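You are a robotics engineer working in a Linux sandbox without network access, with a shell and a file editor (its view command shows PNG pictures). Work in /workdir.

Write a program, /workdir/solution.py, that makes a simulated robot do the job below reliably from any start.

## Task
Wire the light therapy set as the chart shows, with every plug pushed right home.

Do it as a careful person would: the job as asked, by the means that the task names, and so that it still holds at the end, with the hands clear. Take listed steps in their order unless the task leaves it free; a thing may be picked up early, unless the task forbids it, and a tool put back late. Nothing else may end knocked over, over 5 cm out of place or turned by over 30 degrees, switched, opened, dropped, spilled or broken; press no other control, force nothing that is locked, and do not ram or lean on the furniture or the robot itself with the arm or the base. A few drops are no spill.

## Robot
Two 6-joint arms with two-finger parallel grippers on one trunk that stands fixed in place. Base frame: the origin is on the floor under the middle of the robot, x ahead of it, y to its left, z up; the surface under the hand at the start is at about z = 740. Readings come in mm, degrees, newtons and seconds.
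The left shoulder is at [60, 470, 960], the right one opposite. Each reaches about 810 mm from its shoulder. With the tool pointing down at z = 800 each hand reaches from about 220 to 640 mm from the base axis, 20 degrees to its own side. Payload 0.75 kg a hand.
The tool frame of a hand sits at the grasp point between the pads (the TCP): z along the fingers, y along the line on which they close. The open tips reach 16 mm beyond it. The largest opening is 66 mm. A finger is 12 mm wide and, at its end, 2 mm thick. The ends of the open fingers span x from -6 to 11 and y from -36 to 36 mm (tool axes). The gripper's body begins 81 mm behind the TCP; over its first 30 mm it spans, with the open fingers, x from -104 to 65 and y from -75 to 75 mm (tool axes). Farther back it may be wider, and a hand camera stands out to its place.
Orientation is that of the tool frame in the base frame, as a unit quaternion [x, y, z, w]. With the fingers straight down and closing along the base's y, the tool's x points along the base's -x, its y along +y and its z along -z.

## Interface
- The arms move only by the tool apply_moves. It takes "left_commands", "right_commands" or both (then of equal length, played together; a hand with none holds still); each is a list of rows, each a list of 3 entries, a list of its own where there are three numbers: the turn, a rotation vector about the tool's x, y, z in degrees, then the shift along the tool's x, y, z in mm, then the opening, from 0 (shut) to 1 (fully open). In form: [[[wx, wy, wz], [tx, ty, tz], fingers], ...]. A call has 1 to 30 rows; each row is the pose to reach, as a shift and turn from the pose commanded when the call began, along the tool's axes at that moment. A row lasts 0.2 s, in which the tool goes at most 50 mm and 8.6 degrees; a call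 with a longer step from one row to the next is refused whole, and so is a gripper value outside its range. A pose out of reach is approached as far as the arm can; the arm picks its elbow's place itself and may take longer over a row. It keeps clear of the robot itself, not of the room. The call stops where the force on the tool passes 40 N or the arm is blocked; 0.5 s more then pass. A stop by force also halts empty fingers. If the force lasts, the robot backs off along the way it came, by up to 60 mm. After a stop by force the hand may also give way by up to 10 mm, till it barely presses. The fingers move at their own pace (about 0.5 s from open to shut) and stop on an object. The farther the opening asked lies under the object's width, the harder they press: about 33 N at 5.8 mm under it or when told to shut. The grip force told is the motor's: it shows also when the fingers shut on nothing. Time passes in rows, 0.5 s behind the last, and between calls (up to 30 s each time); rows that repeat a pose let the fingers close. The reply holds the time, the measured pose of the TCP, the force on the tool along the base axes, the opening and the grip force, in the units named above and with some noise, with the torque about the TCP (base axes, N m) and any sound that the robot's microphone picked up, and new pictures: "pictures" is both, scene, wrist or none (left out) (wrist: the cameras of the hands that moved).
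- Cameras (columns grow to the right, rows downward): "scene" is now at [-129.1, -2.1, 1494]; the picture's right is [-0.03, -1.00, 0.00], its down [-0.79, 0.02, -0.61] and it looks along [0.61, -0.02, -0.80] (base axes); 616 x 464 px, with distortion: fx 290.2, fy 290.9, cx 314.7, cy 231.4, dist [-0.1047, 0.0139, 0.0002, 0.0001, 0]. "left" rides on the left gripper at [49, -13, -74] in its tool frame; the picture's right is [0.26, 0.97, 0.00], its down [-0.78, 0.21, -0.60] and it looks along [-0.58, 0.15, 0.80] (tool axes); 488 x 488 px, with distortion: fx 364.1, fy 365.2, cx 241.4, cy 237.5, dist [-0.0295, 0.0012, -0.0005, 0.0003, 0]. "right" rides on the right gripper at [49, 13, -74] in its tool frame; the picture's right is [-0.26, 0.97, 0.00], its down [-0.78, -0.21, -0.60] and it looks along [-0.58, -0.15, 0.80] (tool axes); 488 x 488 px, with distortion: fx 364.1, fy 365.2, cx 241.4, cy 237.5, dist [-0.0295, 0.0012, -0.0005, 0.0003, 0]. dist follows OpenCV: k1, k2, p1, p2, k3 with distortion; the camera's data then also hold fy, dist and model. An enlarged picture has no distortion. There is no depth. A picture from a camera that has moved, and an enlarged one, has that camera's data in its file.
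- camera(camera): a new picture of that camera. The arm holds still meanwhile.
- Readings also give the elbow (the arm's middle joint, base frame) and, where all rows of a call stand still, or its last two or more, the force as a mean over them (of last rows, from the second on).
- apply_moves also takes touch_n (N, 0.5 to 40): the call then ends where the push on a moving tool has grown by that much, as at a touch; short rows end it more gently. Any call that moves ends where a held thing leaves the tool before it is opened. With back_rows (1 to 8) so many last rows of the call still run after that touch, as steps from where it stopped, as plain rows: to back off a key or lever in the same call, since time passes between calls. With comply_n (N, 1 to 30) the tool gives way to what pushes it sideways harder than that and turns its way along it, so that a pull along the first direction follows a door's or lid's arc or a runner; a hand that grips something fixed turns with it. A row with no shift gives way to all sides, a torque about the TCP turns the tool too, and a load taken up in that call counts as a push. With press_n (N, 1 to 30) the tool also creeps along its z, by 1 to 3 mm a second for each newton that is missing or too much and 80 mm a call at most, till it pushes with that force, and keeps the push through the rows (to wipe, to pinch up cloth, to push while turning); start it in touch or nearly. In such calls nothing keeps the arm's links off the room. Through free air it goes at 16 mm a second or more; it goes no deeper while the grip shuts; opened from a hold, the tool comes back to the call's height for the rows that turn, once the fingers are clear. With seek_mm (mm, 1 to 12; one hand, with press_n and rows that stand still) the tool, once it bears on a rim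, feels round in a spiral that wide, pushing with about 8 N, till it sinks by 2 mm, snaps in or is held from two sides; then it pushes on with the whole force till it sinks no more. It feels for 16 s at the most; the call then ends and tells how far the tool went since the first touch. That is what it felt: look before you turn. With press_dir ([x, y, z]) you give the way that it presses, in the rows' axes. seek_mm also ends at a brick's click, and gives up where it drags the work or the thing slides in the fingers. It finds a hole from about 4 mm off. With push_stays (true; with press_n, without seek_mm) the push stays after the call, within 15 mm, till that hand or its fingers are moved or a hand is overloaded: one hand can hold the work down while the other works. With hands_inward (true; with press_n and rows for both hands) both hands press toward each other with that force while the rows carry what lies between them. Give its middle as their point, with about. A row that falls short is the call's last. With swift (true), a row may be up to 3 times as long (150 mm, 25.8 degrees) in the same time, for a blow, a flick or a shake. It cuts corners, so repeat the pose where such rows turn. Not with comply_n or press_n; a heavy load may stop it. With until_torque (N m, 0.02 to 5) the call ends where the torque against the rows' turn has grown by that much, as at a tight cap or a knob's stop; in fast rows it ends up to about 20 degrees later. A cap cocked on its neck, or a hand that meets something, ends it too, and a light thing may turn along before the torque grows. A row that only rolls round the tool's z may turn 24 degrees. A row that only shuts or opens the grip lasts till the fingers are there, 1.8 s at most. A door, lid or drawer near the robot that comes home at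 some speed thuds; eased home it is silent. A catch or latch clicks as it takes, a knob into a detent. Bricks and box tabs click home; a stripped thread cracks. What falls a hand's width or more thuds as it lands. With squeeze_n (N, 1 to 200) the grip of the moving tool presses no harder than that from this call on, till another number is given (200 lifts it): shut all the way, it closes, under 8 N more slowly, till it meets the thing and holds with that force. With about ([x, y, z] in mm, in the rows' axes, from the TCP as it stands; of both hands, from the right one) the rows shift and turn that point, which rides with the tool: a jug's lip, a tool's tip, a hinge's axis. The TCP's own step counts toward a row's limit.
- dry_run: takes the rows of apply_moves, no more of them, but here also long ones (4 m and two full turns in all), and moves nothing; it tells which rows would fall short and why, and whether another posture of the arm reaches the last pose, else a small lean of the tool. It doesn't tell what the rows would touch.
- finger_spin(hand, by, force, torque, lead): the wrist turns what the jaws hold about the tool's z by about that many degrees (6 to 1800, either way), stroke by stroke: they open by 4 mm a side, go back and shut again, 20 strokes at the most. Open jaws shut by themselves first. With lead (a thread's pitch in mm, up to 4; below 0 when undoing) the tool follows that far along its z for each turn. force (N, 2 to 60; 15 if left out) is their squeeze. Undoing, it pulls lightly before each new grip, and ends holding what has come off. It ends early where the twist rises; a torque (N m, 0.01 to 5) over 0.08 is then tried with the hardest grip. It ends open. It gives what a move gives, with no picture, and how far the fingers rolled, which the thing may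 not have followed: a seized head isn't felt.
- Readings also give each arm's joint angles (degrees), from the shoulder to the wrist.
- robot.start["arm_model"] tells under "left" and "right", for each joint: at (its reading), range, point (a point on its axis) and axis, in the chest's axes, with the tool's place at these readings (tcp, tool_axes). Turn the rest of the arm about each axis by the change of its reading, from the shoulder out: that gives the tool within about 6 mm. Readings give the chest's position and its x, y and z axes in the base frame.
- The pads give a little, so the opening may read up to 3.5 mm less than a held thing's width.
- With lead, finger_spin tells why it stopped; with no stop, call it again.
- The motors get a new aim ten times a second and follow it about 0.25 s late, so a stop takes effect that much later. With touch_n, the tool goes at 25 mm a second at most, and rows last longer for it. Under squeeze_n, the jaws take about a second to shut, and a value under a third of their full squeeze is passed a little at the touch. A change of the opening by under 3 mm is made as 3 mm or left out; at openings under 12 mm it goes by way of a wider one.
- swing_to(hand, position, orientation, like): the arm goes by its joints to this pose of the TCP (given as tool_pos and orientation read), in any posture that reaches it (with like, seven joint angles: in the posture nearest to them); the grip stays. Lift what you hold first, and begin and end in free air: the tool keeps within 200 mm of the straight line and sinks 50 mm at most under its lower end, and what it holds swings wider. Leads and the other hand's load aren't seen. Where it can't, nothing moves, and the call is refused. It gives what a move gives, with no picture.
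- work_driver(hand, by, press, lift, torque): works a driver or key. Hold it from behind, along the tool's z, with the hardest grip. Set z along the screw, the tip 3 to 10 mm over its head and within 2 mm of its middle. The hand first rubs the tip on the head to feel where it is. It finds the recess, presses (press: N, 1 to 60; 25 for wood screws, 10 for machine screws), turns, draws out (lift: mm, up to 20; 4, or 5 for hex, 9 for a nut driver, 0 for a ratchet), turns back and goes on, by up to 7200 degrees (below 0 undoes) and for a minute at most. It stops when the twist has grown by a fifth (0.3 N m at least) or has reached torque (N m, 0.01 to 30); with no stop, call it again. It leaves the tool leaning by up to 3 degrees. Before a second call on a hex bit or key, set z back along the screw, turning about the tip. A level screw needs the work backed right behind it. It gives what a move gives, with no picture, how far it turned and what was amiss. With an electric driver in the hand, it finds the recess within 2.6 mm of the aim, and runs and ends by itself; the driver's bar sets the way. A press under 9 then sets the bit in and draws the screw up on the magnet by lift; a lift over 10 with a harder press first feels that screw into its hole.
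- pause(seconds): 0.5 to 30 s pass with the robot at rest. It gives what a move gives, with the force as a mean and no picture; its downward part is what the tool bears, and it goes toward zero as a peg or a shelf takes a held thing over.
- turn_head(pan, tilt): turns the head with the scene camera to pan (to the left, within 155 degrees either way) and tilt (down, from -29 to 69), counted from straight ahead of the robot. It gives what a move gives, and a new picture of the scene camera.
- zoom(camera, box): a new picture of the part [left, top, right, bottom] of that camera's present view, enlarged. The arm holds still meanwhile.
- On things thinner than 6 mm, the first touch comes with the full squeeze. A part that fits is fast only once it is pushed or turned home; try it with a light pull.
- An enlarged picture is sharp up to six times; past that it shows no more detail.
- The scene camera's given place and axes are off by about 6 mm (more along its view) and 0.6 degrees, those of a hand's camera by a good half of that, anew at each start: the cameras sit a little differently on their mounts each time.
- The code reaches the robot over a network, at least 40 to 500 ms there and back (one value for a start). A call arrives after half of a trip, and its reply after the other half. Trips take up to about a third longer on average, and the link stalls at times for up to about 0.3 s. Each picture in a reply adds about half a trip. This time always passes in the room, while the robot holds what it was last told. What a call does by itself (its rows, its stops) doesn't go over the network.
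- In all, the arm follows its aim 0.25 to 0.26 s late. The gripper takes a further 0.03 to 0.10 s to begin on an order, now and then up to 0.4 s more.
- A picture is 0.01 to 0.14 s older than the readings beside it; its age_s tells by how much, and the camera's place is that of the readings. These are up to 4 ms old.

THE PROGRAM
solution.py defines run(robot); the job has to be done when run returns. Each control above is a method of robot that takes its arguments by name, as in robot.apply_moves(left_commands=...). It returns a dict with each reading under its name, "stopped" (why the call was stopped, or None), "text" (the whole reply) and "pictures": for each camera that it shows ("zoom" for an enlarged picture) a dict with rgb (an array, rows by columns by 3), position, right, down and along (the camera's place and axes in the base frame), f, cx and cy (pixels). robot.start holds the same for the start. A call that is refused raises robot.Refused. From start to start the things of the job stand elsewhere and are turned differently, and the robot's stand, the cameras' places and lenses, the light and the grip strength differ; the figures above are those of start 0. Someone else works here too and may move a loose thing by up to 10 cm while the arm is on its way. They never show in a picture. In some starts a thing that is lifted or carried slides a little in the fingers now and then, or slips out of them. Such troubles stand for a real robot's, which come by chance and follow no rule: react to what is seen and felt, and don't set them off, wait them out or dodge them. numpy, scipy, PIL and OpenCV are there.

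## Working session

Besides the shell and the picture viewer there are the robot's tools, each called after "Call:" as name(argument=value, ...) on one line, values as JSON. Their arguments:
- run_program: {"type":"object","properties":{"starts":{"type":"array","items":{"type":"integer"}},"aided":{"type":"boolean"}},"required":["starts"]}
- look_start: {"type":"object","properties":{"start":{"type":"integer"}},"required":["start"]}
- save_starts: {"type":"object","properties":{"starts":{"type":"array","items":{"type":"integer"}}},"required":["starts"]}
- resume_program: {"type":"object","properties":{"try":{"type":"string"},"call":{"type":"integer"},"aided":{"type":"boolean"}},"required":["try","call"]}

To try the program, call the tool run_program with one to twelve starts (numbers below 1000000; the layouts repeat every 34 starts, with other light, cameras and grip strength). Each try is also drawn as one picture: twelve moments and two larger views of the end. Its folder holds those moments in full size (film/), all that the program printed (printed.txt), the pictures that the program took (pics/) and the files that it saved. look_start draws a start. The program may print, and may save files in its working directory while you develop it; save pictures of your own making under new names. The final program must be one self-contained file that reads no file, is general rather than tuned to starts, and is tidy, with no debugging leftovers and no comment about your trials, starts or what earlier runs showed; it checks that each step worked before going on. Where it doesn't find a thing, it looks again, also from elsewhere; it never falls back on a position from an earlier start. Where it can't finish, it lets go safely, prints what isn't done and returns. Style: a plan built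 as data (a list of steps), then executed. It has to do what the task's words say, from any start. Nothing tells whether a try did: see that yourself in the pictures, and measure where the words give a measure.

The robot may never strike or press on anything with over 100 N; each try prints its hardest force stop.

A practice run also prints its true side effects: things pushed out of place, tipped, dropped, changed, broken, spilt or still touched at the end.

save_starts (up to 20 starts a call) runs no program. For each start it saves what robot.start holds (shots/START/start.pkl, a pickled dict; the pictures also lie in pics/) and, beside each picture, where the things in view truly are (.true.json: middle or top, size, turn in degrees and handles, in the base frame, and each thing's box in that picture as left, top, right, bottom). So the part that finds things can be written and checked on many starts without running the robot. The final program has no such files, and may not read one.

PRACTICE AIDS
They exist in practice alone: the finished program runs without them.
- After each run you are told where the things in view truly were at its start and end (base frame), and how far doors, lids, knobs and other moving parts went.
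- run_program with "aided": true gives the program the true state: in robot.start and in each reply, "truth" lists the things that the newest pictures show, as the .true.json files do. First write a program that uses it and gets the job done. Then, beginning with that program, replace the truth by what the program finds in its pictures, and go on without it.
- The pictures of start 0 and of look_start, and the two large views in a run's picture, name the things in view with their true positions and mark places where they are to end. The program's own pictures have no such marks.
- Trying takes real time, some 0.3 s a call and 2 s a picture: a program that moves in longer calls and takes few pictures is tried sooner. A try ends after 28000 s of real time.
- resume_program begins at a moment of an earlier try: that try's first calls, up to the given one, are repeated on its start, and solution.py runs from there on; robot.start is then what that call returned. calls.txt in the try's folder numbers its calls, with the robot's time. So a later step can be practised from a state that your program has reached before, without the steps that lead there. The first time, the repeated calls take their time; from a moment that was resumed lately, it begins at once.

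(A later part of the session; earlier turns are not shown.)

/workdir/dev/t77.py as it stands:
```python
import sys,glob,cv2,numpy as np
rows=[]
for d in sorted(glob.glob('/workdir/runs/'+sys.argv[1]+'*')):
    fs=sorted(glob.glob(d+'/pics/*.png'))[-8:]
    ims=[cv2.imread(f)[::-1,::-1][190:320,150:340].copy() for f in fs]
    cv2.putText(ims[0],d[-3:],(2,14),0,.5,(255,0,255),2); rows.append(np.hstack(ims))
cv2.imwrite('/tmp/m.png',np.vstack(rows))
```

Call:
run_program(starts=[30,29,354,355,357,359,360,364,365,368,372,373])

```text
start 30: the program ran to its end; ended at 1279 s after 615 calls; force stops 0; side effects: none; picture: runs/042_start30/film.png
truly, at the start (base frame, mm): red lead middle [306.0, 214.0, 752.0]; red plug middle [294.0, 70.0, 756.0], turned -52.0 degrees; red plug middle [335.0, 72.0, 756.0], turned -3.0 degrees; yellow lead middle [328.0, -173.0, 752.0]; yellow plug middle [299.0, -38.0, 756.0], turned -171.0 degrees; yellow plug middle [342.0, -36.0, 756.0], turned -163.0 degrees; black lead middle [390.0, 219.0, 752.0]; black plug middle [377.0, 85.0, 756.0], turned -27.0 degrees; black plug middle [419.0, 87.0, 756.0], turned -89.0 degrees; blue lead middle [412.0, -168.0, 752.0]; blue plug middle [383.0, -25.0, 756.0], turned -2.0 degrees; blue plug middle [425.0, -23.0, 756.0], turned -169.0 degrees; lead board middle [359.0, 23.0, 744.0], turned -87.0 degrees; red light panel middle [569.0, -192.0, 813.0], turned -107.0 degrees; light controller middle [568.0, 1.0, 782.0], turned -93.0 degrees; blue light panel middle [591.0, 209.0, 813.0], turned -104.0 degrees
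truly, at the end (base frame, mm): red lead middle [374.0, -135.0, 757.0]; red plug middle [525.0, -179.0, 770.0], turned 72.0 degrees; red plug middle [500.0, -73.0, 770.0], turned -94.0 degrees; yellow lead middle [457.0, -178.0, 759.0]; yellow plug middle [495.0, -21.0, 770.0], turned -93.0 degrees; yellow plug middle [532.0, -331.0, 770.0], turned -95.0 degrees; black lead middle [402.0, 222.0, 756.0]; black plug middle [499.0, 84.0, 770.0], turned -82.0 degrees; black plug middle [535.0, 348.0, 770.0], turned -78.0 degrees; blue lead middle [399.0, 164.0, 765.0]; blue plug middle [546.0, 221.0, 770.0], turned -116.0 degrees; blue plug middle [506.0, 31.0, 770.0], turned 91.0 degrees; session timer middle [586.0, -335.0, 782.0], turned -94.0 degrees; power pack middle [599.0, 355.0, 771.0], turned -84.0 degrees
All eight plugs are home.

start 29: the program ran to its end; ended at 976 s after 606 calls; force stops 0; side effects: none; picture: runs/042_start29/film.png
truly, at the start (base frame, mm): red lead middle [323.0, 218.0, 752.0]; red plug middle [301.0, 75.0, 756.0], turned -56.0 degrees; red plug middle [343.0, 74.0, 756.0], turned -6.0 degrees; yellow lead middle [321.0, -169.0, 752.0]; yellow plug middle [300.0, -33.0, 756.0], turned -175.0 degrees; yellow plug middle [342.0, -34.0, 756.0], turned -166.0 degrees; black lead middle [407.0, 218.0, 752.0]; black plug middle [385.0, 84.0, 756.0], turned -31.0 degrees; black plug middle [427.0, 84.0, 756.0], turned -93.0 degrees; blue lead middle [404.0, -170.0, 752.0]; blue plug middle [385.0, -26.0, 756.0], turned -6.0 degrees; blue plug middle [426.0, -26.0, 756.0], turned -173.0 degrees; lead board middle [364.0, 24.0, 744.0], turned -90.0 degrees; red light panel middle [592.0, -218.0, 813.0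], turned -97.0 degrees; light controller middle [568.0, -9.0, 782.0], turned -93.0 degrees; blue light panel middle [589.0, 211.0, 813.0], turned -79.0 degrees
truly, at the end (base frame, mm): red lead middle [387.0, -165.0, 756.0]; red plug middle [546.0, -213.0, 770.0], turned 83.0 degrees; red plug middle [501.0, -84.0, 770.0], turned 84.0 degrees; yellow lead middle [461.0, -213.0, 756.0]; yellow plug middle [495.0, -32.0, 770.0], turned -93.0 degrees; yellow plug middle [534.0, -359.0, 770.0], turned -97.0 degrees; black lead middle [405.0, 212.0, 756.0]; black plug middle [498.0, 73.0, 770.0], turned -91.0 degrees; black plug middle [538.0, 346.0, 770.0], turned -69.0 degrees; blue lead middle [418.0, 152.0, 760.0]; blue plug middle [543.0, 202.0, 770.0], turned 105.0 degrees; blue plug middle [506.0, 20.0, 770.0], turned 87.0 degrees; session timer middle [589.0, -364.0, 782.0], turned -95.0 degrees; power pack middle [600.0, 365.0, 771.0], turned -73.0 degrees
All eight plugs are home.

start 354: the program ran to its end; ended at 1144 s after 623 calls; force stops 0; side effects: none; picture: runs/042_start354/film.png
truly, at the start (base frame, mm): red lead middle [314.0, 168.0, 752.0]; red plug middle [295.0, 24.0, 756.0], turned -55.0 degrees; red plug middle [337.0, 25.0, 756.0], turned -5.0 degrees; yellow lead middle [320.0, -219.0, 752.0]; yellow plug middle [297.0, -84.0, 756.0], turned -174.0 degrees; yellow plug middle [339.0, -83.0, 756.0], turned -165.0 degrees; black lead middle [398.0, 170.0, 752.0]; black plug middle [379.0, 36.0, 756.0], turned -29.0 degrees; black plug middle [421.0, 37.0, 756.0], turned -91.0 degrees; blue lead middle [404.0, -218.0, 752.0]; blue plug middle [381.0, -74.0, 756.0], turned -5.0 degrees; blue plug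 middle [423.0, -73.0, 756.0], turned -172.0 degrees; lead board middle [359.0, -25.0, 744.0], turned -89.0 degrees; red light panel middle [584.0, -202.0, 813.0], turned -86.0 degrees; light controller middle [569.0, -6.0, 782.0], turned -93.0 degrees; blue light panel middle [562.0, 199.0, 813.0], turned -78.0 degrees
truly, at the end (base frame, mm): red lead middle [381.0, -163.0, 757.0]; red plug middle [537.0, -206.0, 770.0], turned 94.0 degrees; red plug middle [502.0, -81.0, 770.0], turned -70.0 degrees; yellow lead middle [431.0, -189.0, 756.0]; yellow plug middle [496.0, -29.0, 770.0], turned -93.0 degrees; yellow plug middle [572.0, -342.0, 770.0], turned -106.0 degrees; black lead middle [381.0, 203.0, 756.0]; black plug middle [499.0, 76.0, 770.0], turned 75.0 degrees; black plug middle [500.0, 329.0, 770.0], turned -70.0 degrees; blue lead middle [373.0, 102.0, 757.0]; blue plug middle [516.0, 189.0, 770.0], turned 105.0 degrees; blue plug middle [507.0, 23.0, 770.0], turned 89.0 degrees; power pack middle [562.0, 345.0, 771.0], turned -76.0 degrees; blue light panel middle [562.0, 199.0, 813.0], turned -78.0 degrees
All eight plugs are home.

start 355: the program ran to its end; ended at 1009 s after 611 calls; force stops 0; side effects: none; picture: runs/042_start355/film.png
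truly, at the start (base frame, mm): red lead middle [324.0, 235.0, 752.0]; red plug middle [302.0, 92.0, 756.0], turned -56.0 degrees; red plug middle [344.0, 92.0, 756.0], turned -6.0 degrees; yellow lead middle [321.0, -152.0, 752.0]; yellow plug middle [301.0, -16.0, 756.0], turned -175.0 degrees; yellow plug middle [343.0, -17.0, 756.0], turned -167.0 degrees; black lead middle [408.0, 235.0, 752.0]; black plug middle [386.0, 101.0, 756.0], turned -31.0 degrees; black plug middle [428.0, 101.0, 756.0], turned -93.0 degrees; blue lead middle [405.0, -153.0, 752.0]; blue plug middle [385.0, -9.0, 756.0], turned -6.0 degrees; blue plug middle [427.0, -9.0, 756.0], turned -173.0 degrees; lead board middle [364.0, 41.0, 744.0], turned -90.0 degrees; blue light panel middle [562.0, 203.0, 813.0], turned -75.0 degrees; red light panel middle [575.0, -200.0, 813.0], turned -72.0 degrees; light controller middle [576.0, 2.0, 782.0], turned -93.0 degrees
truly, at the end (base frame, mm): red lead middle [384.0, -165.0, 757.0]; red plug middle [531.0, -214.0, 770.0], turned -69.0 degrees; red plug middle [509.0, -73.0, 770.0], turned -89.0 degrees; yellow lead middle [488.0, -191.0, 761.0]; yellow plug middle [503.0, -21.0, 770.0], turned -94.0 degrees; yellow plug middle [565.0, -346.0, 770.0], turned -88.0 degrees; black lead middle [413.0, 228.0, 756.0]; black plug middle [506.0, 84.0, 770.0], turned -80.0 degrees; black plug middle [548.0, 354.0, 770.0], turned -80.0 degrees; blue lead middle [389.0, 135.0, 759.0]; blue plug middle [517.0, 191.0, 770.0], turned 106.0 degrees; blue plug middle [514.0, 31.0, 770.0], turned -93.0 degrees; blue light panel middle [562.0, 203.0, 813.0], turned -75.0 degrees
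All eight plugs are home.

start 357: the program ran to its end; ended at 975 s after 629 calls; force stops 0; side effects: none; picture: runs/042_start357/film.png
truly, at the start (base frame, mm): red lead middle [332.0, 206.0, 752.0]; red plug middle [304.0, 63.0, 756.0], turned -58.0 degrees; red plug middle [346.0, 62.0, 756.0], turned -8.0 degrees; yellow lead middle [315.0, -181.0, 752.0]; yellow plug middle [300.0, -45.0, 756.0], turned -177.0 degrees; yellow plug middle [342.0, -46.0, 756.0], turned -168.0 degrees; black lead middle [415.0, 203.0, 752.0]; black plug middle [389.0, 70.0, 756.0], turned -33.0 degrees; black plug middle [431.0, 68.0, 756.0], turned -95.0 degrees; blue lead middle [399.0, -185.0, 752.0]; blue plug middle [384.0, -40.0, 756.0], turned -8.0 degrees; blue plug middle [426.0, -42.0, 756.0], turned -175.0 degrees; lead board middle [365.0, 11.0, 744.0], turned -92.0 degrees; red light panel middle [579.0, -195.0, 813.0], turned -69.0 degrees; light controller middle [582.0, 15.0, 782.0], turned -82.0 degrees; blue light panel middle [564.0, 214.0, 813.0], turned -88.0 degrees
truly, at the end (base frame, mm): red lead middle [401.0, -177.0, 757.0]; red plug middle [536.0, -212.0, 770.0], turned 101.0 degrees; red plug middle [529.0, -72.0, 770.0], turned -81.0 degrees; yellow lead middle [495.0, -194.0, 757.0]; yellow plug middle [514.0, -22.0, 770.0], turned -83.0 degrees; yellow plug middle [555.0, -344.0, 770.0], turned -92.0 degrees; black lead middle [429.0, 225.0, 756.0]; black plug middle [497.0, 82.0, 770.0], turned -80.0 degrees; black plug middle [577.0, 357.0, 770.0], turned -68.0 degrees; blue lead middle [399.0, 150.0, 763.0]; blue plug middle [517.0, 212.0, 770.0], turned 91.0 degrees; blue plug middle [515.0, 31.0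, 770.0], turned -82.0 degrees; blue light panel middle [564.0, 214.0, 813.0], turned -88.0 degrees; session timer middle [610.0, -344.0, 782.0], turned -90.0 degrees
All eight plugs are home.

start 359: the program ran to its end; ended at 1104 s after 609 calls; force stops 0; side effects: none; picture: runs/042_start359/film.png
truly, at the start (base frame, mm): red lead middle [322.0, 167.0, 752.0]; red plug middle [299.0, 23.0, 756.0], turned -56.0 degrees; red plug middle [341.0, 23.0, 756.0], turned -6.0 degrees; yellow lead middle [318.0, -221.0, 752.0]; yellow plug middle [298.0, -85.0, 756.0], turned -175.0 degrees; yellow plug middle [340.0, -85.0, 756.0], turned -167.0 degrees; black lead middle [406.0, 166.0, 752.0]; black plug middle [383.0, 32.0, 756.0], turned -31.0 degrees; black plug middle [425.0, 32.0, 756.0], turned -93.0 degrees; blue lead middle [401.0, -222.0, 752.0]; blue plug middle [382.0, -78.0, 756.0], turned -6.0 degrees; blue plug middle [424.0, -78.0, 756.0], turned -173.0 degrees; lead board middle [361.0, -28.0, 744.0], turned -91.0 degrees; red light panel middle [580.0, -255.0, 813.0], turned -122.0 degrees; blue light panel middle [594.0, 153.0, 813.0], turned -82.0 degrees; light controller middle [590.0, -49.0, 782.0], turned -84.0 degrees
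truly, at the end (base frame, mm): red lead middle [399.0, -182.0, 758.0]; red plug middle [539.0, -232.0, 770.0], turned 59.0 degrees; red plug middle [535.0, -133.0, 770.0], turned -83.0 degrees; yellow lead middle [487.0, -247.0, 757.0]; yellow plug middle [522.0, -82.0, 770.0], turned -87.0 degrees; yellow plug middle [545.0, -410.0, 770.0], turned -109.0 degrees; black lead middle [392.0, 162.0, 756.0]; black plug middle [509.0, 21.0, 770.0], turned -83.0 degrees; black plug middle [506.0, 286.0, 770.0], turned 83.0 degrees; blue lead middle [417.0, 84.0, 761.0]; blue plug middle [548.0, 147.0, 770.0], turned 100.0 degrees; blue plug middle [524.0, -29.0, 770.0], turned -85.0 degrees; power pack middle [570.0, 281.0, 771.0], turned -95.0 degrees; session timer middle [596.0, -428.0, 782.0], turned -109.0 degrees; red light panel middle [579.0, -256.0, 813.0], turned -121.0 degrees
All eight plugs are home.

start 360: the program ran to its end; ended at 1040 s after 622 calls; force stops 0; side effects: none; picture: runs/042_start360/film.png
truly, at the start (base frame, mm): red lead middle [316.0, 232.0, 752.0]; red plug middle [300.0, 88.0, 756.0], turned -54.0 degrees; red plug middle [342.0, 89.0, 756.0], turned -4.0 degrees; yellow lead middle [330.0, -155.0, 752.0]; yellow plug middle [304.0, -20.0, 756.0], turned -173.0 degrees; yellow plug middle [346.0, -19.0, 756.0], turned -164.0 degrees; black lead middle [400.0, 236.0, 752.0]; black plug middle [383.0, 101.0, 756.0], turned -28.0 degrees; black plug middle [425.0, 103.0, 756.0], turned -90.0 degrees; blue lead middle [413.0, -152.0, 752.0]; blue plug middle [388.0, -9.0, 756.0], turned -3.0 degrees; blue plug middle [429.0, -8.0, 756.0], turned -171.0 degrees; lead board middle [365.0, 40.0,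 744.0], turned -88.0 degrees; light controller middle [585.0, 16.0, 782.0], turned -82.0 degrees; blue light panel middle [578.0, 222.0, 813.0], turned -85.0 degrees; red light panel middle [592.0, -207.0, 813.0], turned -85.0 degrees
truly, at the end (base frame, mm): red lead middle [400.0, -157.0, 757.0]; red plug middle [546.0, -211.0, 770.0], turned -83.0 degrees; red plug middle [533.0, -70.0, 770.0], turned 98.0 degrees; yellow lead middle [499.0, -180.0, 755.0]; yellow plug middle [518.0, -20.0, 770.0], turned -83.0 degrees; yellow plug middle [561.0, -326.0, 770.0], turned -105.0 degrees; black lead middle [435.0, 217.0, 756.0]; black plug middle [500.0, 83.0, 770.0], turned -79.0 degrees; black plug middle [585.0, 346.0, 770.0], turned -58.0 degrees; blue lead middle [412.0, 165.0, 757.0]; blue plug middle [531.0, 219.0, 770.0], turned 95.0 degrees; blue plug middle [518.0, 33.0, 770.0], turned 99.0 degrees
All eight plugs are home.

start 364: the program ran to its end; ended at 1048 s after 605 calls; force stops 0; side effects: none; picture: runs/042_start364/film.png
truly, at the start (base frame, mm): red lead middle [322.0, 214.0, 752.0]; red plug middle [297.0, 70.0, 756.0], turned -57.0 degrees; red plug middle [339.0, 69.0, 756.0], turned -7.0 degrees; yellow lead middle [312.0, -174.0, 752.0]; yellow plug middle [294.0, -38.0, 756.0], turned -176.0 degrees; yellow plug middle [336.0, -39.0, 756.0], turned -168.0 degrees; black lead middle [406.0, 212.0, 752.0]; black plug middle [381.0, 78.0, 756.0], turned -32.0 degrees; black plug middle [423.0, 77.0, 756.0], turned -94.0 degrees; blue lead middle [395.0, -176.0, 752.0]; blue plug middle [378.0, -32.0, 756.0], turned -7.0 degrees; blue plug middle [420.0, -33.0, 756.0], turned -174.0 degrees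; lead board middle [358.0, 19.0, 744.0], turned -91.0 degrees; light controller middle [582.0, 5.0, 782.0], turned -84.0 degrees; red light panel middle [609.0, -228.0, 813.0], turned -116.0 degrees; session timer middle [585.0, -366.0, 782.0], turned -87.0 degrees
truly, at the end (base frame, mm): red lead middle [414.0, -160.0, 760.0]; red plug middle [567.0, -208.0, 770.0], turned 64.0 degrees; red plug middle [527.0, -79.0, 770.0], turned 108.0 degrees; yellow lead middle [473.0, -209.0, 760.0]; yellow plug middle [513.0, -29.0, 770.0], turned -84.0 degrees; yellow plug middle [530.0, -369.0, 770.0], turned -87.0 degrees; black lead middle [385.0, 190.0, 756.0]; black plug middle [499.0, 75.0, 770.0], turned -80.0 degrees; black plug middle [505.0, 325.0, 770.0], turned -22.0 degrees; blue lead middle [433.0, 148.0, 762.0]; blue plug middle [569.0, 200.0, 770.0], turned 100.0 degrees; blue plug middle [515.0, 24.0, 770.0], turned -84.0 degrees; power pack middle [563.0, 352.0, 771.0], turned -65.0 degrees; session timer middle [585.0, -366.0, 782.0], turned -87.0 degrees
All eight plugs are home.

start 365: the program ran to its end; ended at 1084 s after 614 calls; force stops 0; side effects: none; picture: runs/042_start365/film.png
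truly, at the start (base frame, mm): red lead middle [323.0, 244.0, 752.0]; red plug middle [302.0, 100.0, 756.0], turned -76.0 degrees; red plug middle [344.0, 100.0, 756.0], turned -6.0 degrees; yellow lead middle [323.0, -144.0, 752.0]; yellow plug middle [302.0, -8.0, 756.0], turned -174.0 degrees; yellow plug middle [344.0, -8.0, 756.0], turned -167.0 degrees; black lead middle [407.0, 244.0, 752.0]; black plug middle [386.0, 110.0, 756.0], turned -31.0 degrees; black plug middle [428.0, 110.0, 756.0], turned -110.0 degrees; blue lead middle [407.0, -144.0, 752.0]; blue plug middle [386.0, 0.0, 756.0], turned -5.0 degrees; blue plug middle [428.0, 0.0, 756.0], turned -172.0 degrees; lead board middle [365.0, 50.0, 744.0], turned -90.0 degrees; blue light panel middle [560.0, 270.0, 813.0], turned -63.0 degrees; light controller middle [577.0, 60.0, 782.0], turned -76.0 degrees; red light panel middle [571.0, -146.0, 813.0], turned -85.0 degrees
truly, at the end (base frame, mm): red lead middle [389.0, -102.0, 757.0]; red plug middle [525.0, -149.0, 770.0], turned 94.0 degrees; red plug middle [534.0, -31.0, 770.0], turned -73.0 degrees; yellow lead middle [484.0, -165.0, 756.0]; yellow plug middle [513.0, 17.0, 770.0], turned 112.0 degrees; yellow plug middle [521.0, -316.0, 770.0], turned 87.0 degrees; black lead middle [399.0, 250.0, 756.0]; black plug middle [486.0, 118.0, 770.0], turned -74.0 degrees; black plug middle [533.0, 393.0, 770.0], turned -70.0 degrees; blue lead middle [397.0, 171.0, 759.0]; blue plug middle [518.0, 248.0, 770.0], turned 117.0 degrees; blue plug middle [509.0, 70.0, 770.0], turned 107.0 degrees; blue light panel middle [559.0, 269.0, 813.0], turned -63.0 degrees; session timer middle [575.0, -320.0, 782.0], turned -94.0 degrees; power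 pack middle [594.0, 414.0, 771.0], turned -72.0 degrees
All eight plugs are home.

start 368: the program ran to its end; ended at 1105 s after 628 calls; force stops 0; side effects: none; picture: runs/042_start368/film.png
truly, at the start (base frame, mm): red lead middle [323.0, 222.0, 752.0]; red plug middle [302.0, 79.0, 756.0], turned -56.0 degrees; red plug middle [344.0, 79.0, 756.0], turned -6.0 degrees; yellow lead middle [324.0, -165.0, 752.0]; yellow plug middle [302.0, -29.0, 756.0], turned -175.0 degrees; yellow plug middle [344.0, -29.0, 756.0], turned -166.0 degrees; black lead middle [407.0, 223.0, 752.0]; black plug middle [386.0, 89.0, 756.0], turned -30.0 degrees; black plug middle [428.0, 89.0, 756.0], turned -92.0 degrees; blue lead middle [407.0, -165.0, 752.0]; blue plug middle [387.0, -21.0, 756.0], turned -5.0 degrees; blue plug middle [428.0, -21.0, 756.0], turned -173.0 degrees; lead board middle [366.0, 29.0, 744.0], turned -90.0 degrees; blue light panel middle [591.0, 206.0, 813.0], turned -76.0 degrees; light controller middle [575.0, -16.0, 782.0], turned -100.0 degrees; power pack middle [619.0, 337.0, 771.0], turned -82.0 degrees
truly, at the end (base frame, mm): red lead middle [376.0, -162.0, 756.0]; red plug middle [526.0, -210.0, 770.0], turned 85.0 degrees; red plug middle [499.0, -82.0, 770.0], turned -79.0 degrees; yellow lead middle [476.0, -204.0, 760.0]; yellow plug middle [499.0, -29.0, 770.0], turned -99.0 degrees; yellow plug middle [555.0, -359.0, 770.0], turned -104.0 degrees; black lead middle [418.0, 211.0, 757.0]; black plug middle [515.0, 74.0, 770.0], turned -94.0 degrees; black plug middle [556.0, 327.0, 770.0], turned -81.0 degrees; blue lead middle [410.0, 142.0, 762.0]; blue plug middle [546.0, 195.0, 770.0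], turned 104.0 degrees; blue plug middle [516.0, 21.0, 770.0], turned 82.0 degrees; session timer middle [608.0, -370.0, 782.0], turned -101.0 degrees
All eight plugs are home.

start 372: the program ran to its end; ended at 1393 s after 710 calls; force stops 0; side effects: none; picture: runs/042_start372/film.png
truly, at the start (base frame, mm): red lead middle [322.0, 101.0, 752.0]; red plug middle [302.0, -42.0, 756.0], turned -55.0 degrees; red plug middle [343.0, -42.0, 756.0], turned -5.0 degrees; yellow lead middle [324.0, -286.0, 752.0]; yellow plug middle [302.0, -151.0, 756.0], turned -174.0 degrees; yellow plug middle [344.0, -150.0, 756.0], turned -166.0 degrees; black lead middle [406.0, 102.0, 752.0]; black plug middle [386.0, -32.0, 756.0], turned -30.0 degrees; black plug middle [428.0, -31.0, 756.0], turned -92.0 degrees; blue lead middle [408.0, -285.0, 752.0]; blue plug middle [386.0, -142.0, 756.0], turned -5.0 degrees; blue plug middle [428.0, -142.0, 756.0], turned -172.0 degrees; lead board middle [365.0, -92.0, 744.0], turned -90.0 degrees; red light panel middle [593.0, -302.0, 813.0], turned -96.0 degrees; light controller middle [590.0, -100.0, 782.0], turned -90.0 degrees; session timer middle [602.0, -445.0, 782.0], turned -96.0 degrees
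truly, at the end (base frame, mm): red lead middle [396.0, -243.0, 757.0]; red plug middle [547.0, -298.0, 770.0], turned -94.0 degrees; red plug middle [526.0, -178.0, 770.0], turned 80.0 degrees; yellow lead middle [478.0, -304.0, 759.0]; yellow plug middle [518.0, -126.0, 770.0], turned -91.0 degrees; yellow plug middle [548.0, -439.0, 770.0], turned -97.0 degrees; black lead middle [397.0, 106.0, 766.0]; black plug middle [516.0, -22.0, 770.0], turned 90.0 degrees; black plug middle [506.0, 252.0, 770.0], turned -65.0 degrees; blue lead middle [448.0, -62.0, 767.0]; blue plug middle [516.0, 110.0, 770.0], turned -83.0 degrees; blue plug middle [526.0, -74.0, 770.0], turned -90.0 degrees; power pack middle [566.0, 275.0, 771.0], turned -69.0 degrees; lead board middle [365.0, -92.0, 744.0], turned -90.0 degrees; red light panel middle [593.0, -302.0, 813.0], turned -96.0 degrees
All eight plugs are home.

start 373: the program ran to its end; ended at 1084 s after 681 calls; force stops 0; side effects: none; picture: runs/042_start373/film.png
truly, at the start (base frame, mm): red lead middle [340.0, 205.0, 752.0]; red plug middle [308.0, 63.0, 756.0], turned -60.0 degrees; red plug middle [349.0, 60.0, 756.0], turned -10.0 degrees; yellow lead middle [309.0, -182.0, 752.0]; yellow plug middle [299.0, -45.0, 756.0], turned -179.0 degrees; yellow plug middle [341.0, -48.0, 756.0], turned -171.0 degrees; black lead middle [424.0, 198.0, 752.0]; black plug middle [392.0, 67.0, 756.0], turned -35.0 degrees; black plug middle [434.0, 63.0, 756.0], turned -97.0 degrees; blue lead middle [393.0, -188.0, 752.0]; blue plug middle [384.0, -43.0, 756.0], turned -10.0 degrees; blue plug middle [425.0, -47.0, 756.0], turned -177.0 degrees; lead board middle [367.0, 8.0, 744.0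], turned -95.0 degrees; red light panel middle [588.0, -186.0, 813.0], turned -111.0 degrees; light controller middle [573.0, 13.0, 782.0], turned -86.0 degrees; blue light panel middle [592.0, 206.0, 813.0], turned -77.0 degrees
truly, at the end (base frame, mm): red lead middle [392.0, -135.0, 757.0]; red plug middle [543.0, -170.0, 770.0], turned 69.0 degrees; red plug middle [514.0, -69.0, 770.0], turned 95.0 degrees; yellow lead middle [486.0, -201.0, 757.0]; yellow plug middle [503.0, -19.0, 770.0], turned -86.0 degrees; yellow plug middle [570.0, -340.0, 770.0], turned -92.0 degrees; black lead middle [430.0, 223.0, 758.0]; black plug middle [536.0, 368.0, 770.0], turned 109.0 degrees; black plug middle [493.0, 86.0, 770.0], turned -65.0 degrees; blue lead middle [424.0, 170.0, 762.0]; blue plug middle [546.0, 196.0, 770.0], turned 102.0 degrees; blue plug middle [507.0, 34.0, 770.0], turned -87.0 degrees
All eight plugs are home.
```

```bash
cd /workdir; cat > dev/end042.txt <<'E'
30 525 -179 500 -73 495 -21 532 -331 499 84 535 348 546 221 506 31
29 546 -213 501 -84 495 -32 534 -359 498 73 538 346 543 202 506 20
354 537 -206 502 -81 496 -29 572 -342 499 76 500 329 516 189 507 23
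355 531 -214 509 -73 503 -21 565 -346 506 84 548 354 517 191 514 31
357 536 -212 529 -72 514 -22 555 -344 497 82 577 357 517 212 515 31
359 539 -232 535 -133 522 -82 545 -410 509 21 506 286 548 147 524 -29
360 546 -211 533 -70 518 -20 561 -326 500 83 585 346 531 219 518 33
364 567 -208 527 -79 513 -29 530 -369 499 75 505 325 569 200 515 24
365 525 -149 534 -31 513 17 521 -316 486 118 533 393 518 248 509 70
368 526 -210 499 -82 499 -29 555 -359 515 74 556 327 546 195 516 21
372 547 -298 526 -178 518 -126 548 -439 516 -22 506 252 516 110 526 -74
373 543 -170 514 -69 503 -19 570 -340 536 368 493 86 546 196 507 34
E
python3 dev/t98.py dev/end042.txt | sed -E 's/[a-z ]{4}\.[a-z]{3}//g'; python3 dev/t77.py 042; python3 dev/t99.py 042_start372; cp dev/m.png dev/m1.png; python3 dev/t99.py 042 ends
```

```text
30  -0.8/ 1.3  -0.5/ 0.7  -0.3/ 0.2   0.0/ 0.5   0.1/ 0.8  -0.6/-0.4  -0.4/ 0.2   0.4/-0.3
29   0.2/ 0.2  -0.6/-0.3  -0.3/-0.8  -1.0/-0.4   0.4/-0.1  -0.2/-0.6   0.7/ 0.2   0.6/ 0.9
354   0.2/ 0.2  -0.6/-0.3  -0.3/-0.8  -1.0/-0.4   0.6/-0.2   0.7/-0.7  -0.2/-0.2   0.0/-0.5
355   0.2/ 0.2  -0.6/-0.3  -0.3/-0.8  -1.0/-0.4   0.1/ 0.1  -0.3/ 0.3  -0.4/-0.2   0.1/-0.8
357   0.8/ 0.2   0.1/-0.8   0.5/-1.2   0.6/-0.8   0.5/-0.4  -0.3/-0.5   0.5/ 0.0   0.8/-0.4
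359  -0.8/ 0.1  -0.5/ 0.8  -0.9/ 0.3  -0.5/ 0.2  -0.1/ 0.5   0.5/-2.2  -0.4/ 0.4   0.2/-0.6
360   0.8/ 0.2  -0.0/ 0.2  -0.6/-0.3  -0.5/ 0.1   0.6/ 1.1  -0.3/ 0.0  -0.2/ 0.7   0.5/ 0.3
364   1.2/ 0.3   0.6/-0.1   0.2/-0.6  -0.5/ 0.2   0.2/-1.5   0.0/-0.4   0.6/-0.1  -0.0/ 0.0
365   0.3/ 0.3  -0.4/ 0.2   0.5/-0.2  -0.3/ 0.1   0.5/ 0.4  -0.4/ 1.0  -0.4/ 0.2  -0.5/-2.5
368   0.5/-0.8   0.4/-0.8   0.4/-1.0  -0.8/-1.2  -0.2/ 0.2   0.5/ 0.0  -1.4/ 2.7  -0.2/-1.1
372   0.0/ 0.0   0.0/ 0.0   0.0/ 0.0   0.0/ 0.0  -0.1/ 0.5  -0.3/-0.8  -0.2/ 0.3   0.3/ 0.0
373   0.7/ 0.4   0.4/-0.4   0.1/-1.0   0.6/ 0.3   0.6/ 0.6   1.2/-1.2  -0.5/ 1.0   0.4/ 0.3
```

View /tmp/m.png

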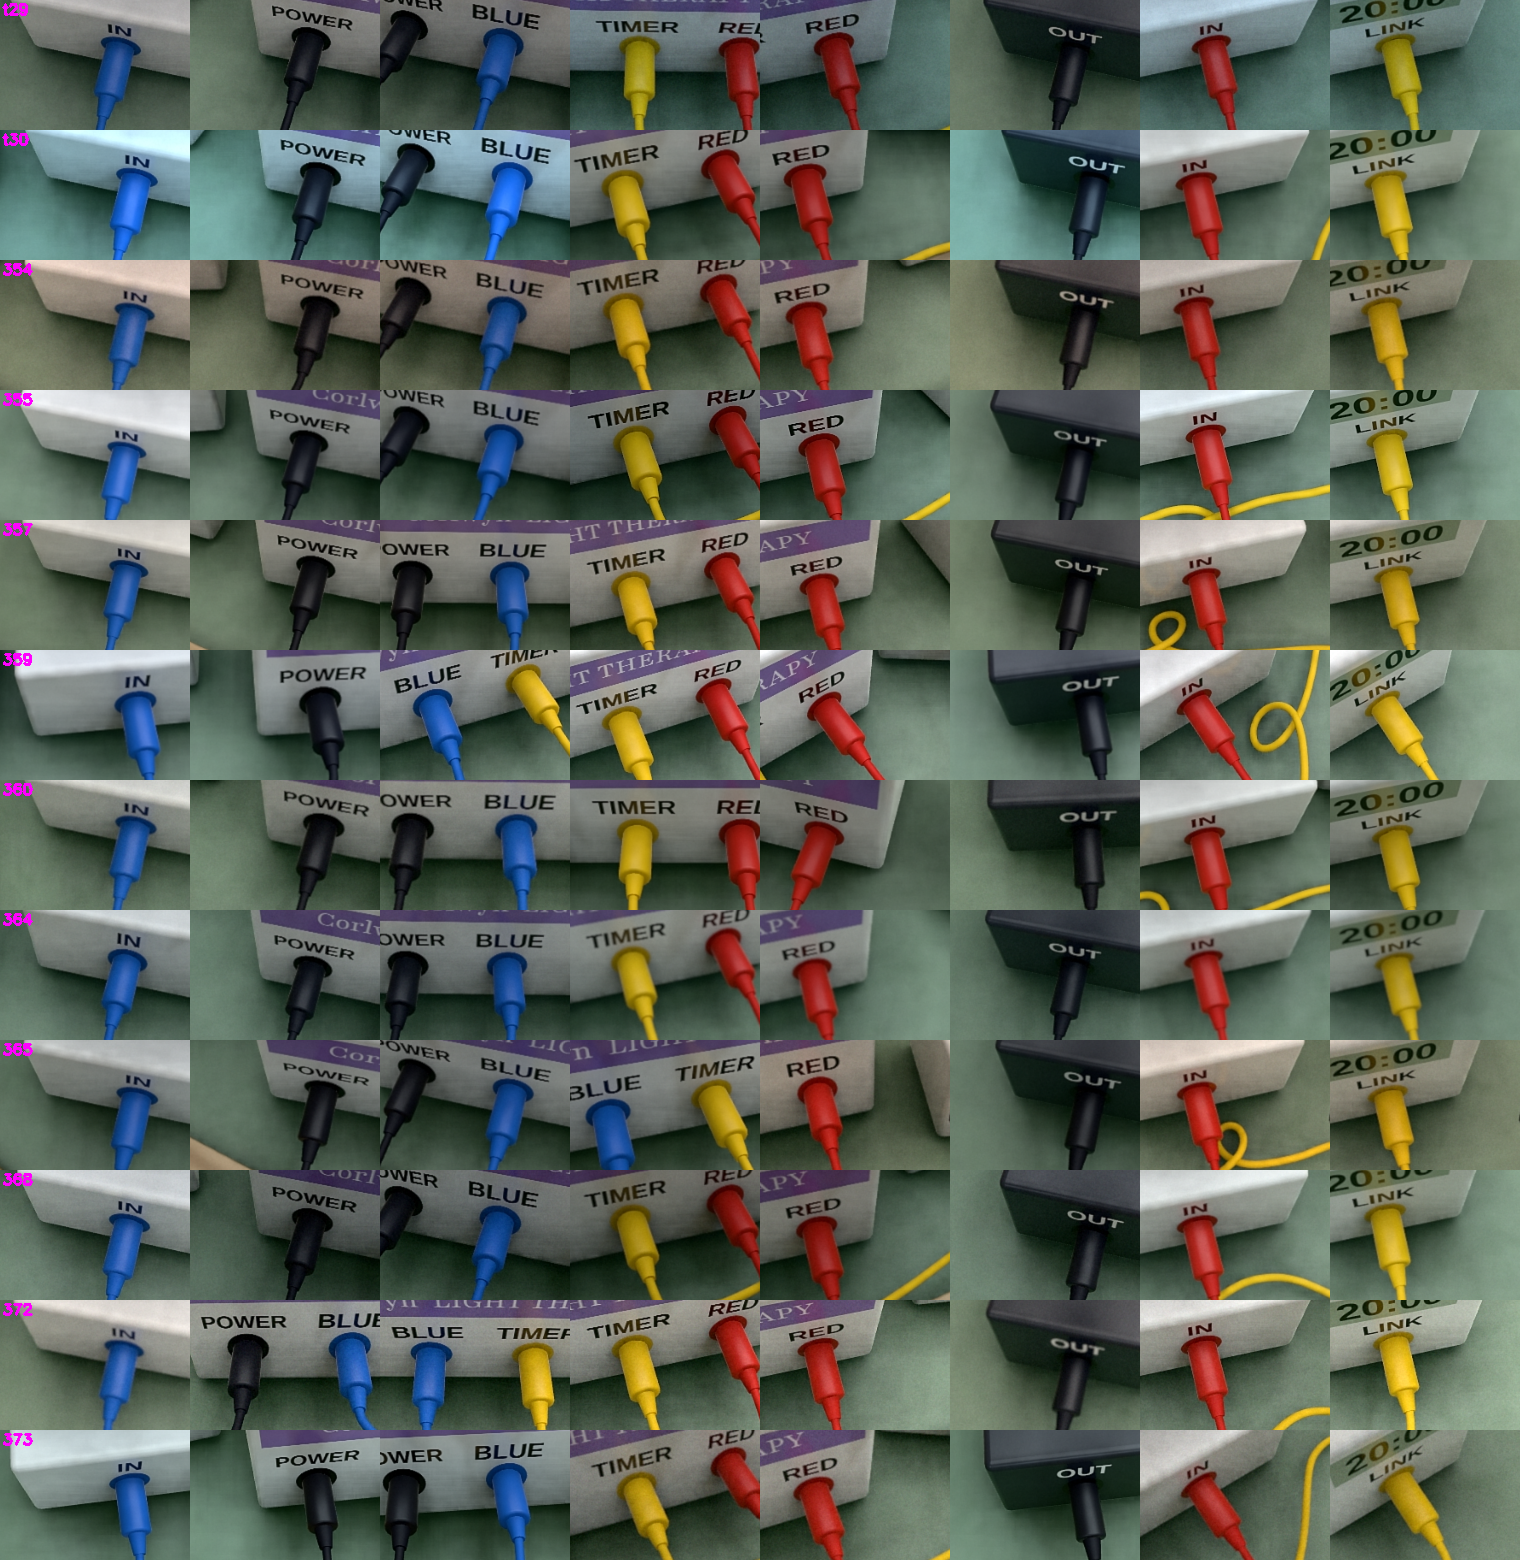

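View /workdir/dev/m1.png

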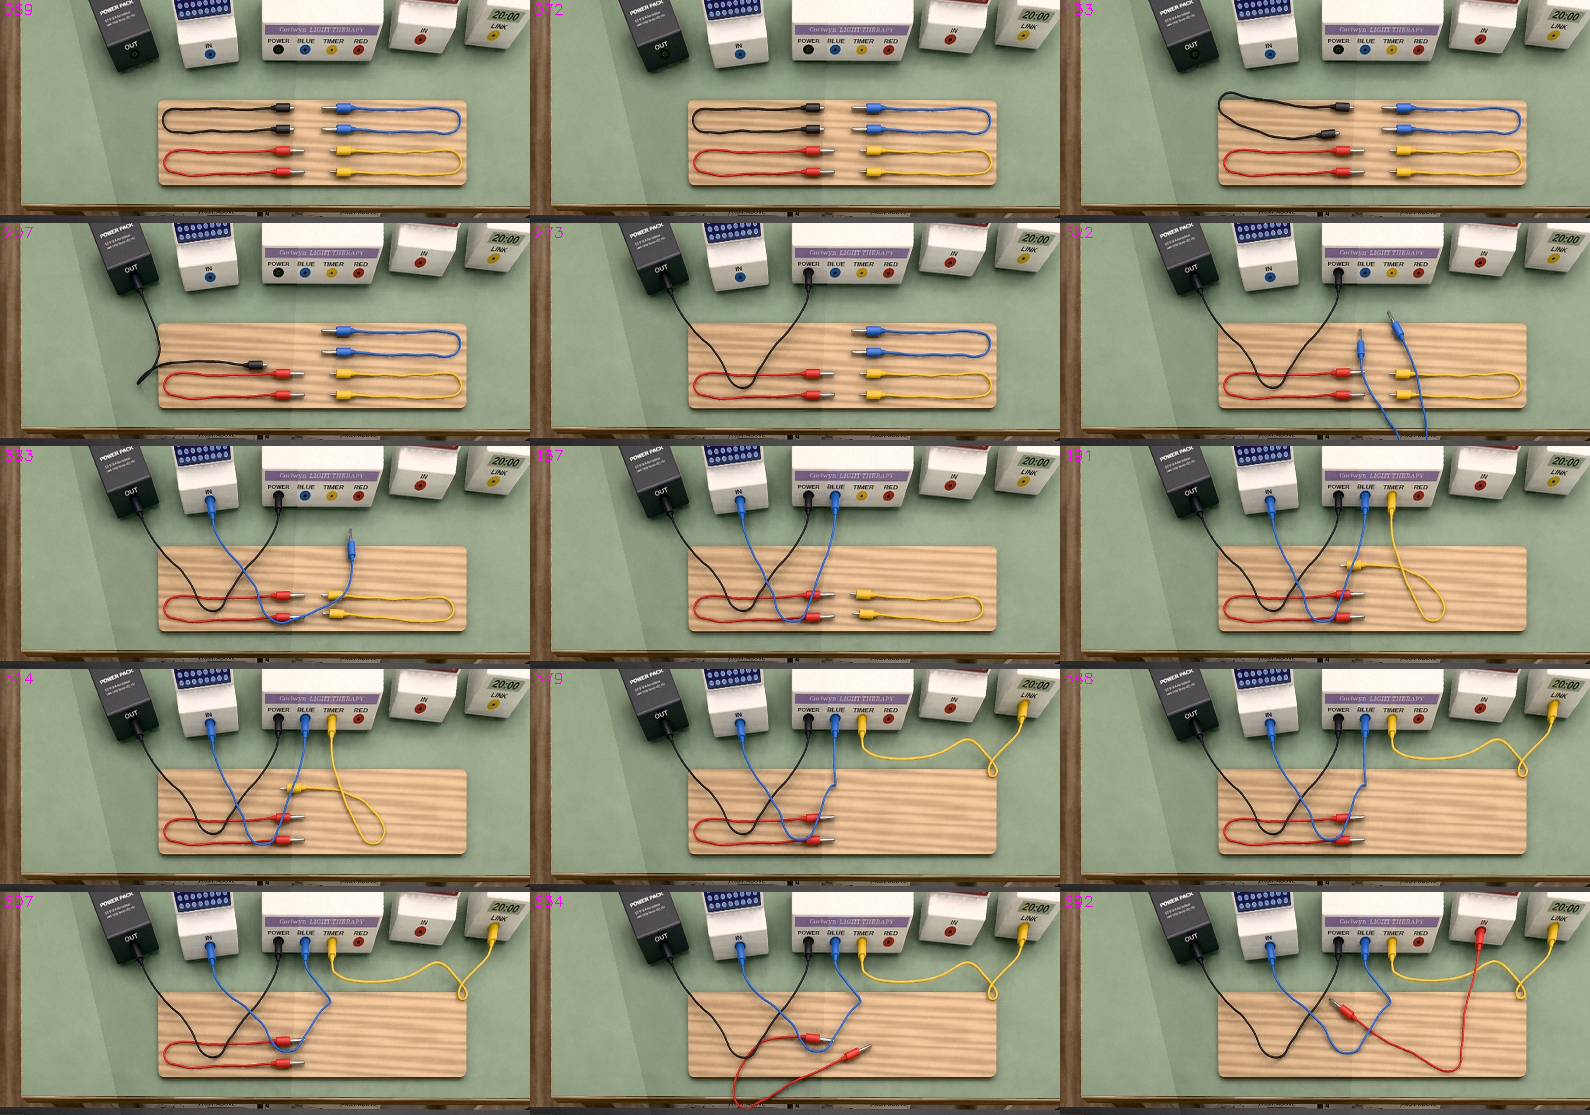

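View /workdir/dev/m.png

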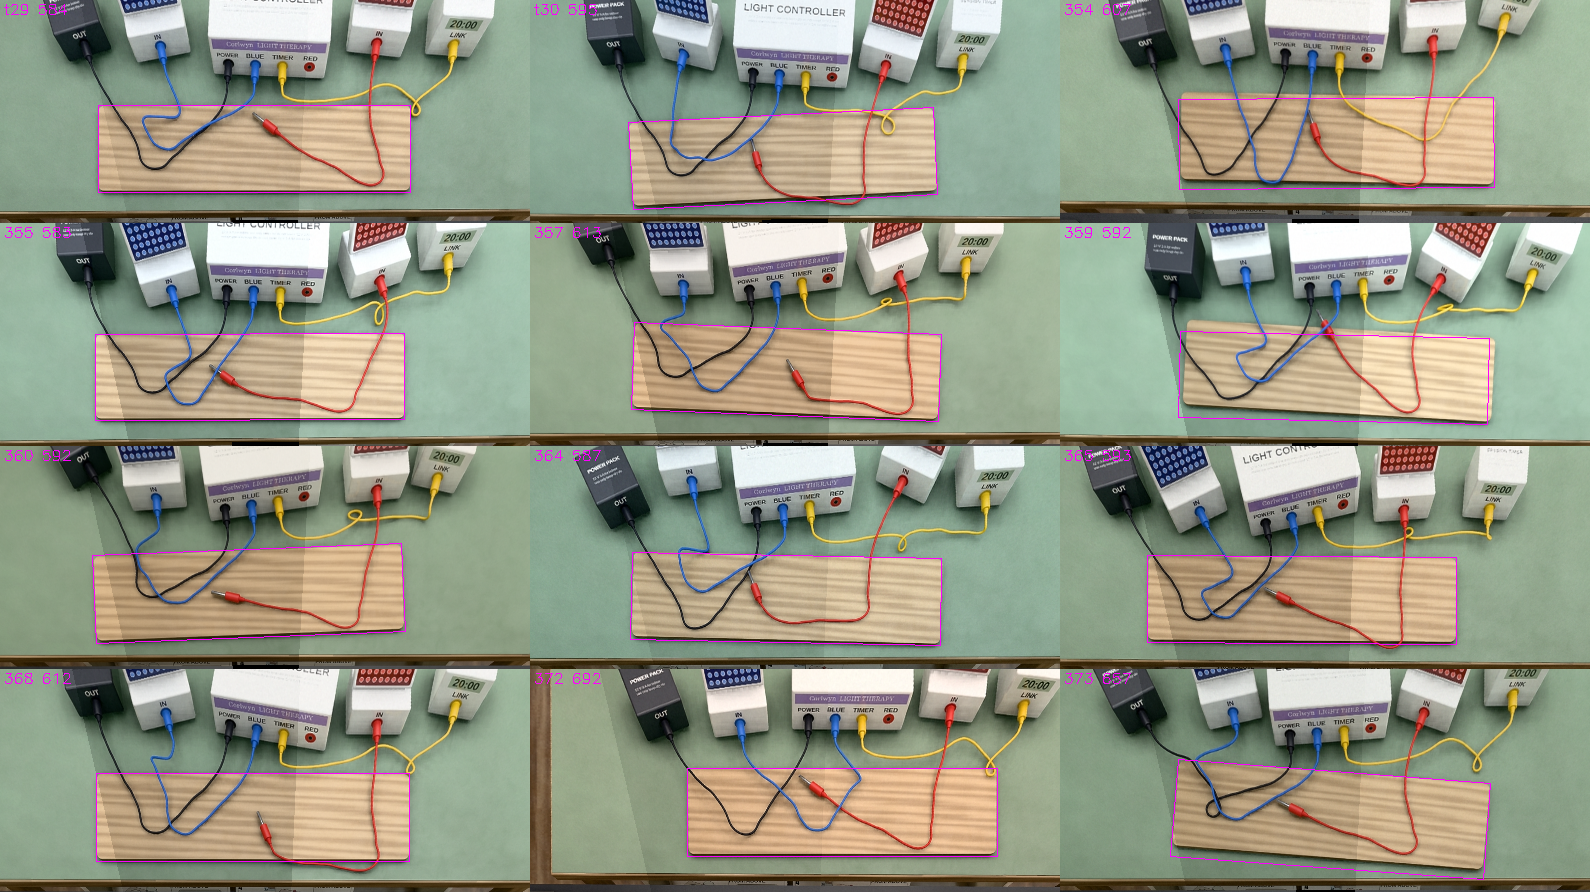

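```bash
cd /workdir; sed -n 70,133p runs/042_start372/calls.txt | awk '{printf "%s:%s ",$1,$4}'; echo; python3 - <<'E'
import glob,cv2,numpy as np,os
fs=[f for f in sorted(glob.glob('/workdir/runs/042_start372/pics/*.png')) if 75<=int(os.path.basename(f)[:3])<133]
ims=[]
for f in fs[-12:]:
    im=cv2.resize(cv2.imread(f),(300,300)); cv2.putText(im,os.path.basename(f),(2,14),0,.5,(255,0,255),1); ims.append(im)
while len(ims)%4: ims.append(0*ims[0])
cv2.imwrite('/workdir/dev/m.png',np.vstack([np.hstack(ims[i:i+4]) for i in range(0,len(ims),4)]))
E
```

```text
70:apply_moves 71:apply_moves 72:apply_moves 73:apply_moves 74:apply_moves 75:apply_moves 76:apply_moves 77:apply_moves 78:apply_moves 79:apply_moves 80:apply_moves 81:apply_moves 82:apply_moves 83:apply_moves 84:apply_moves 85:apply_moves 86:apply_moves 87:apply_moves 88:apply_moves 89:apply_moves 90:apply_moves 91:apply_moves 92:apply_moves 93:apply_moves 94:apply_moves 95:apply_moves 96:apply_moves 97:apply_moves 98:apply_moves 99:zoom 100:apply_moves 101:apply_moves 102:apply_moves 103:apply_moves 104:apply_moves 105:apply_moves 106:apply_moves 107:apply_moves 108:apply_moves 109:zoom 110:zoom 111:zoom 112:apply_moves 113:camera 114:apply_moves 115:camera 116:apply_moves 117:zoom 118:apply_moves 119:apply_moves 120:apply_moves 121:apply_moves 122:apply_moves 123:apply_moves 124:apply_moves 125:apply_moves 126:apply_moves 127:apply_moves 128:apply_moves 129:apply_moves 130:apply_moves 131:apply_moves 132:apply_moves 133:apply_moves 
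```

View /workdir/dev/m.png

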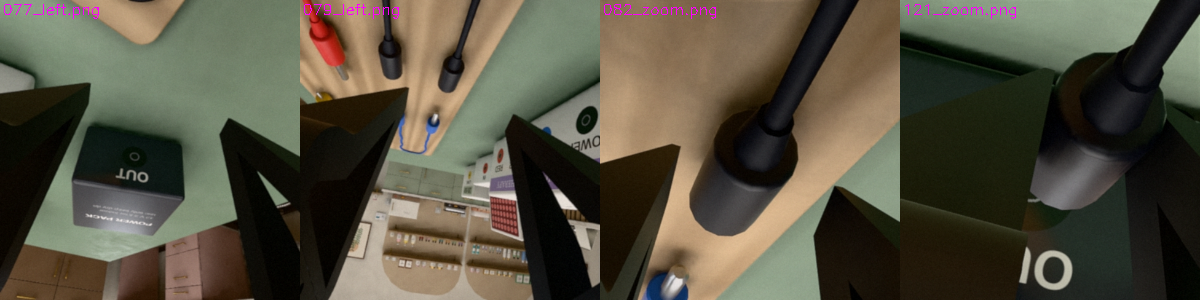

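```bash
cd /workdir && cmp solution.py dev/final_042.py
```

```text
(no output)
```

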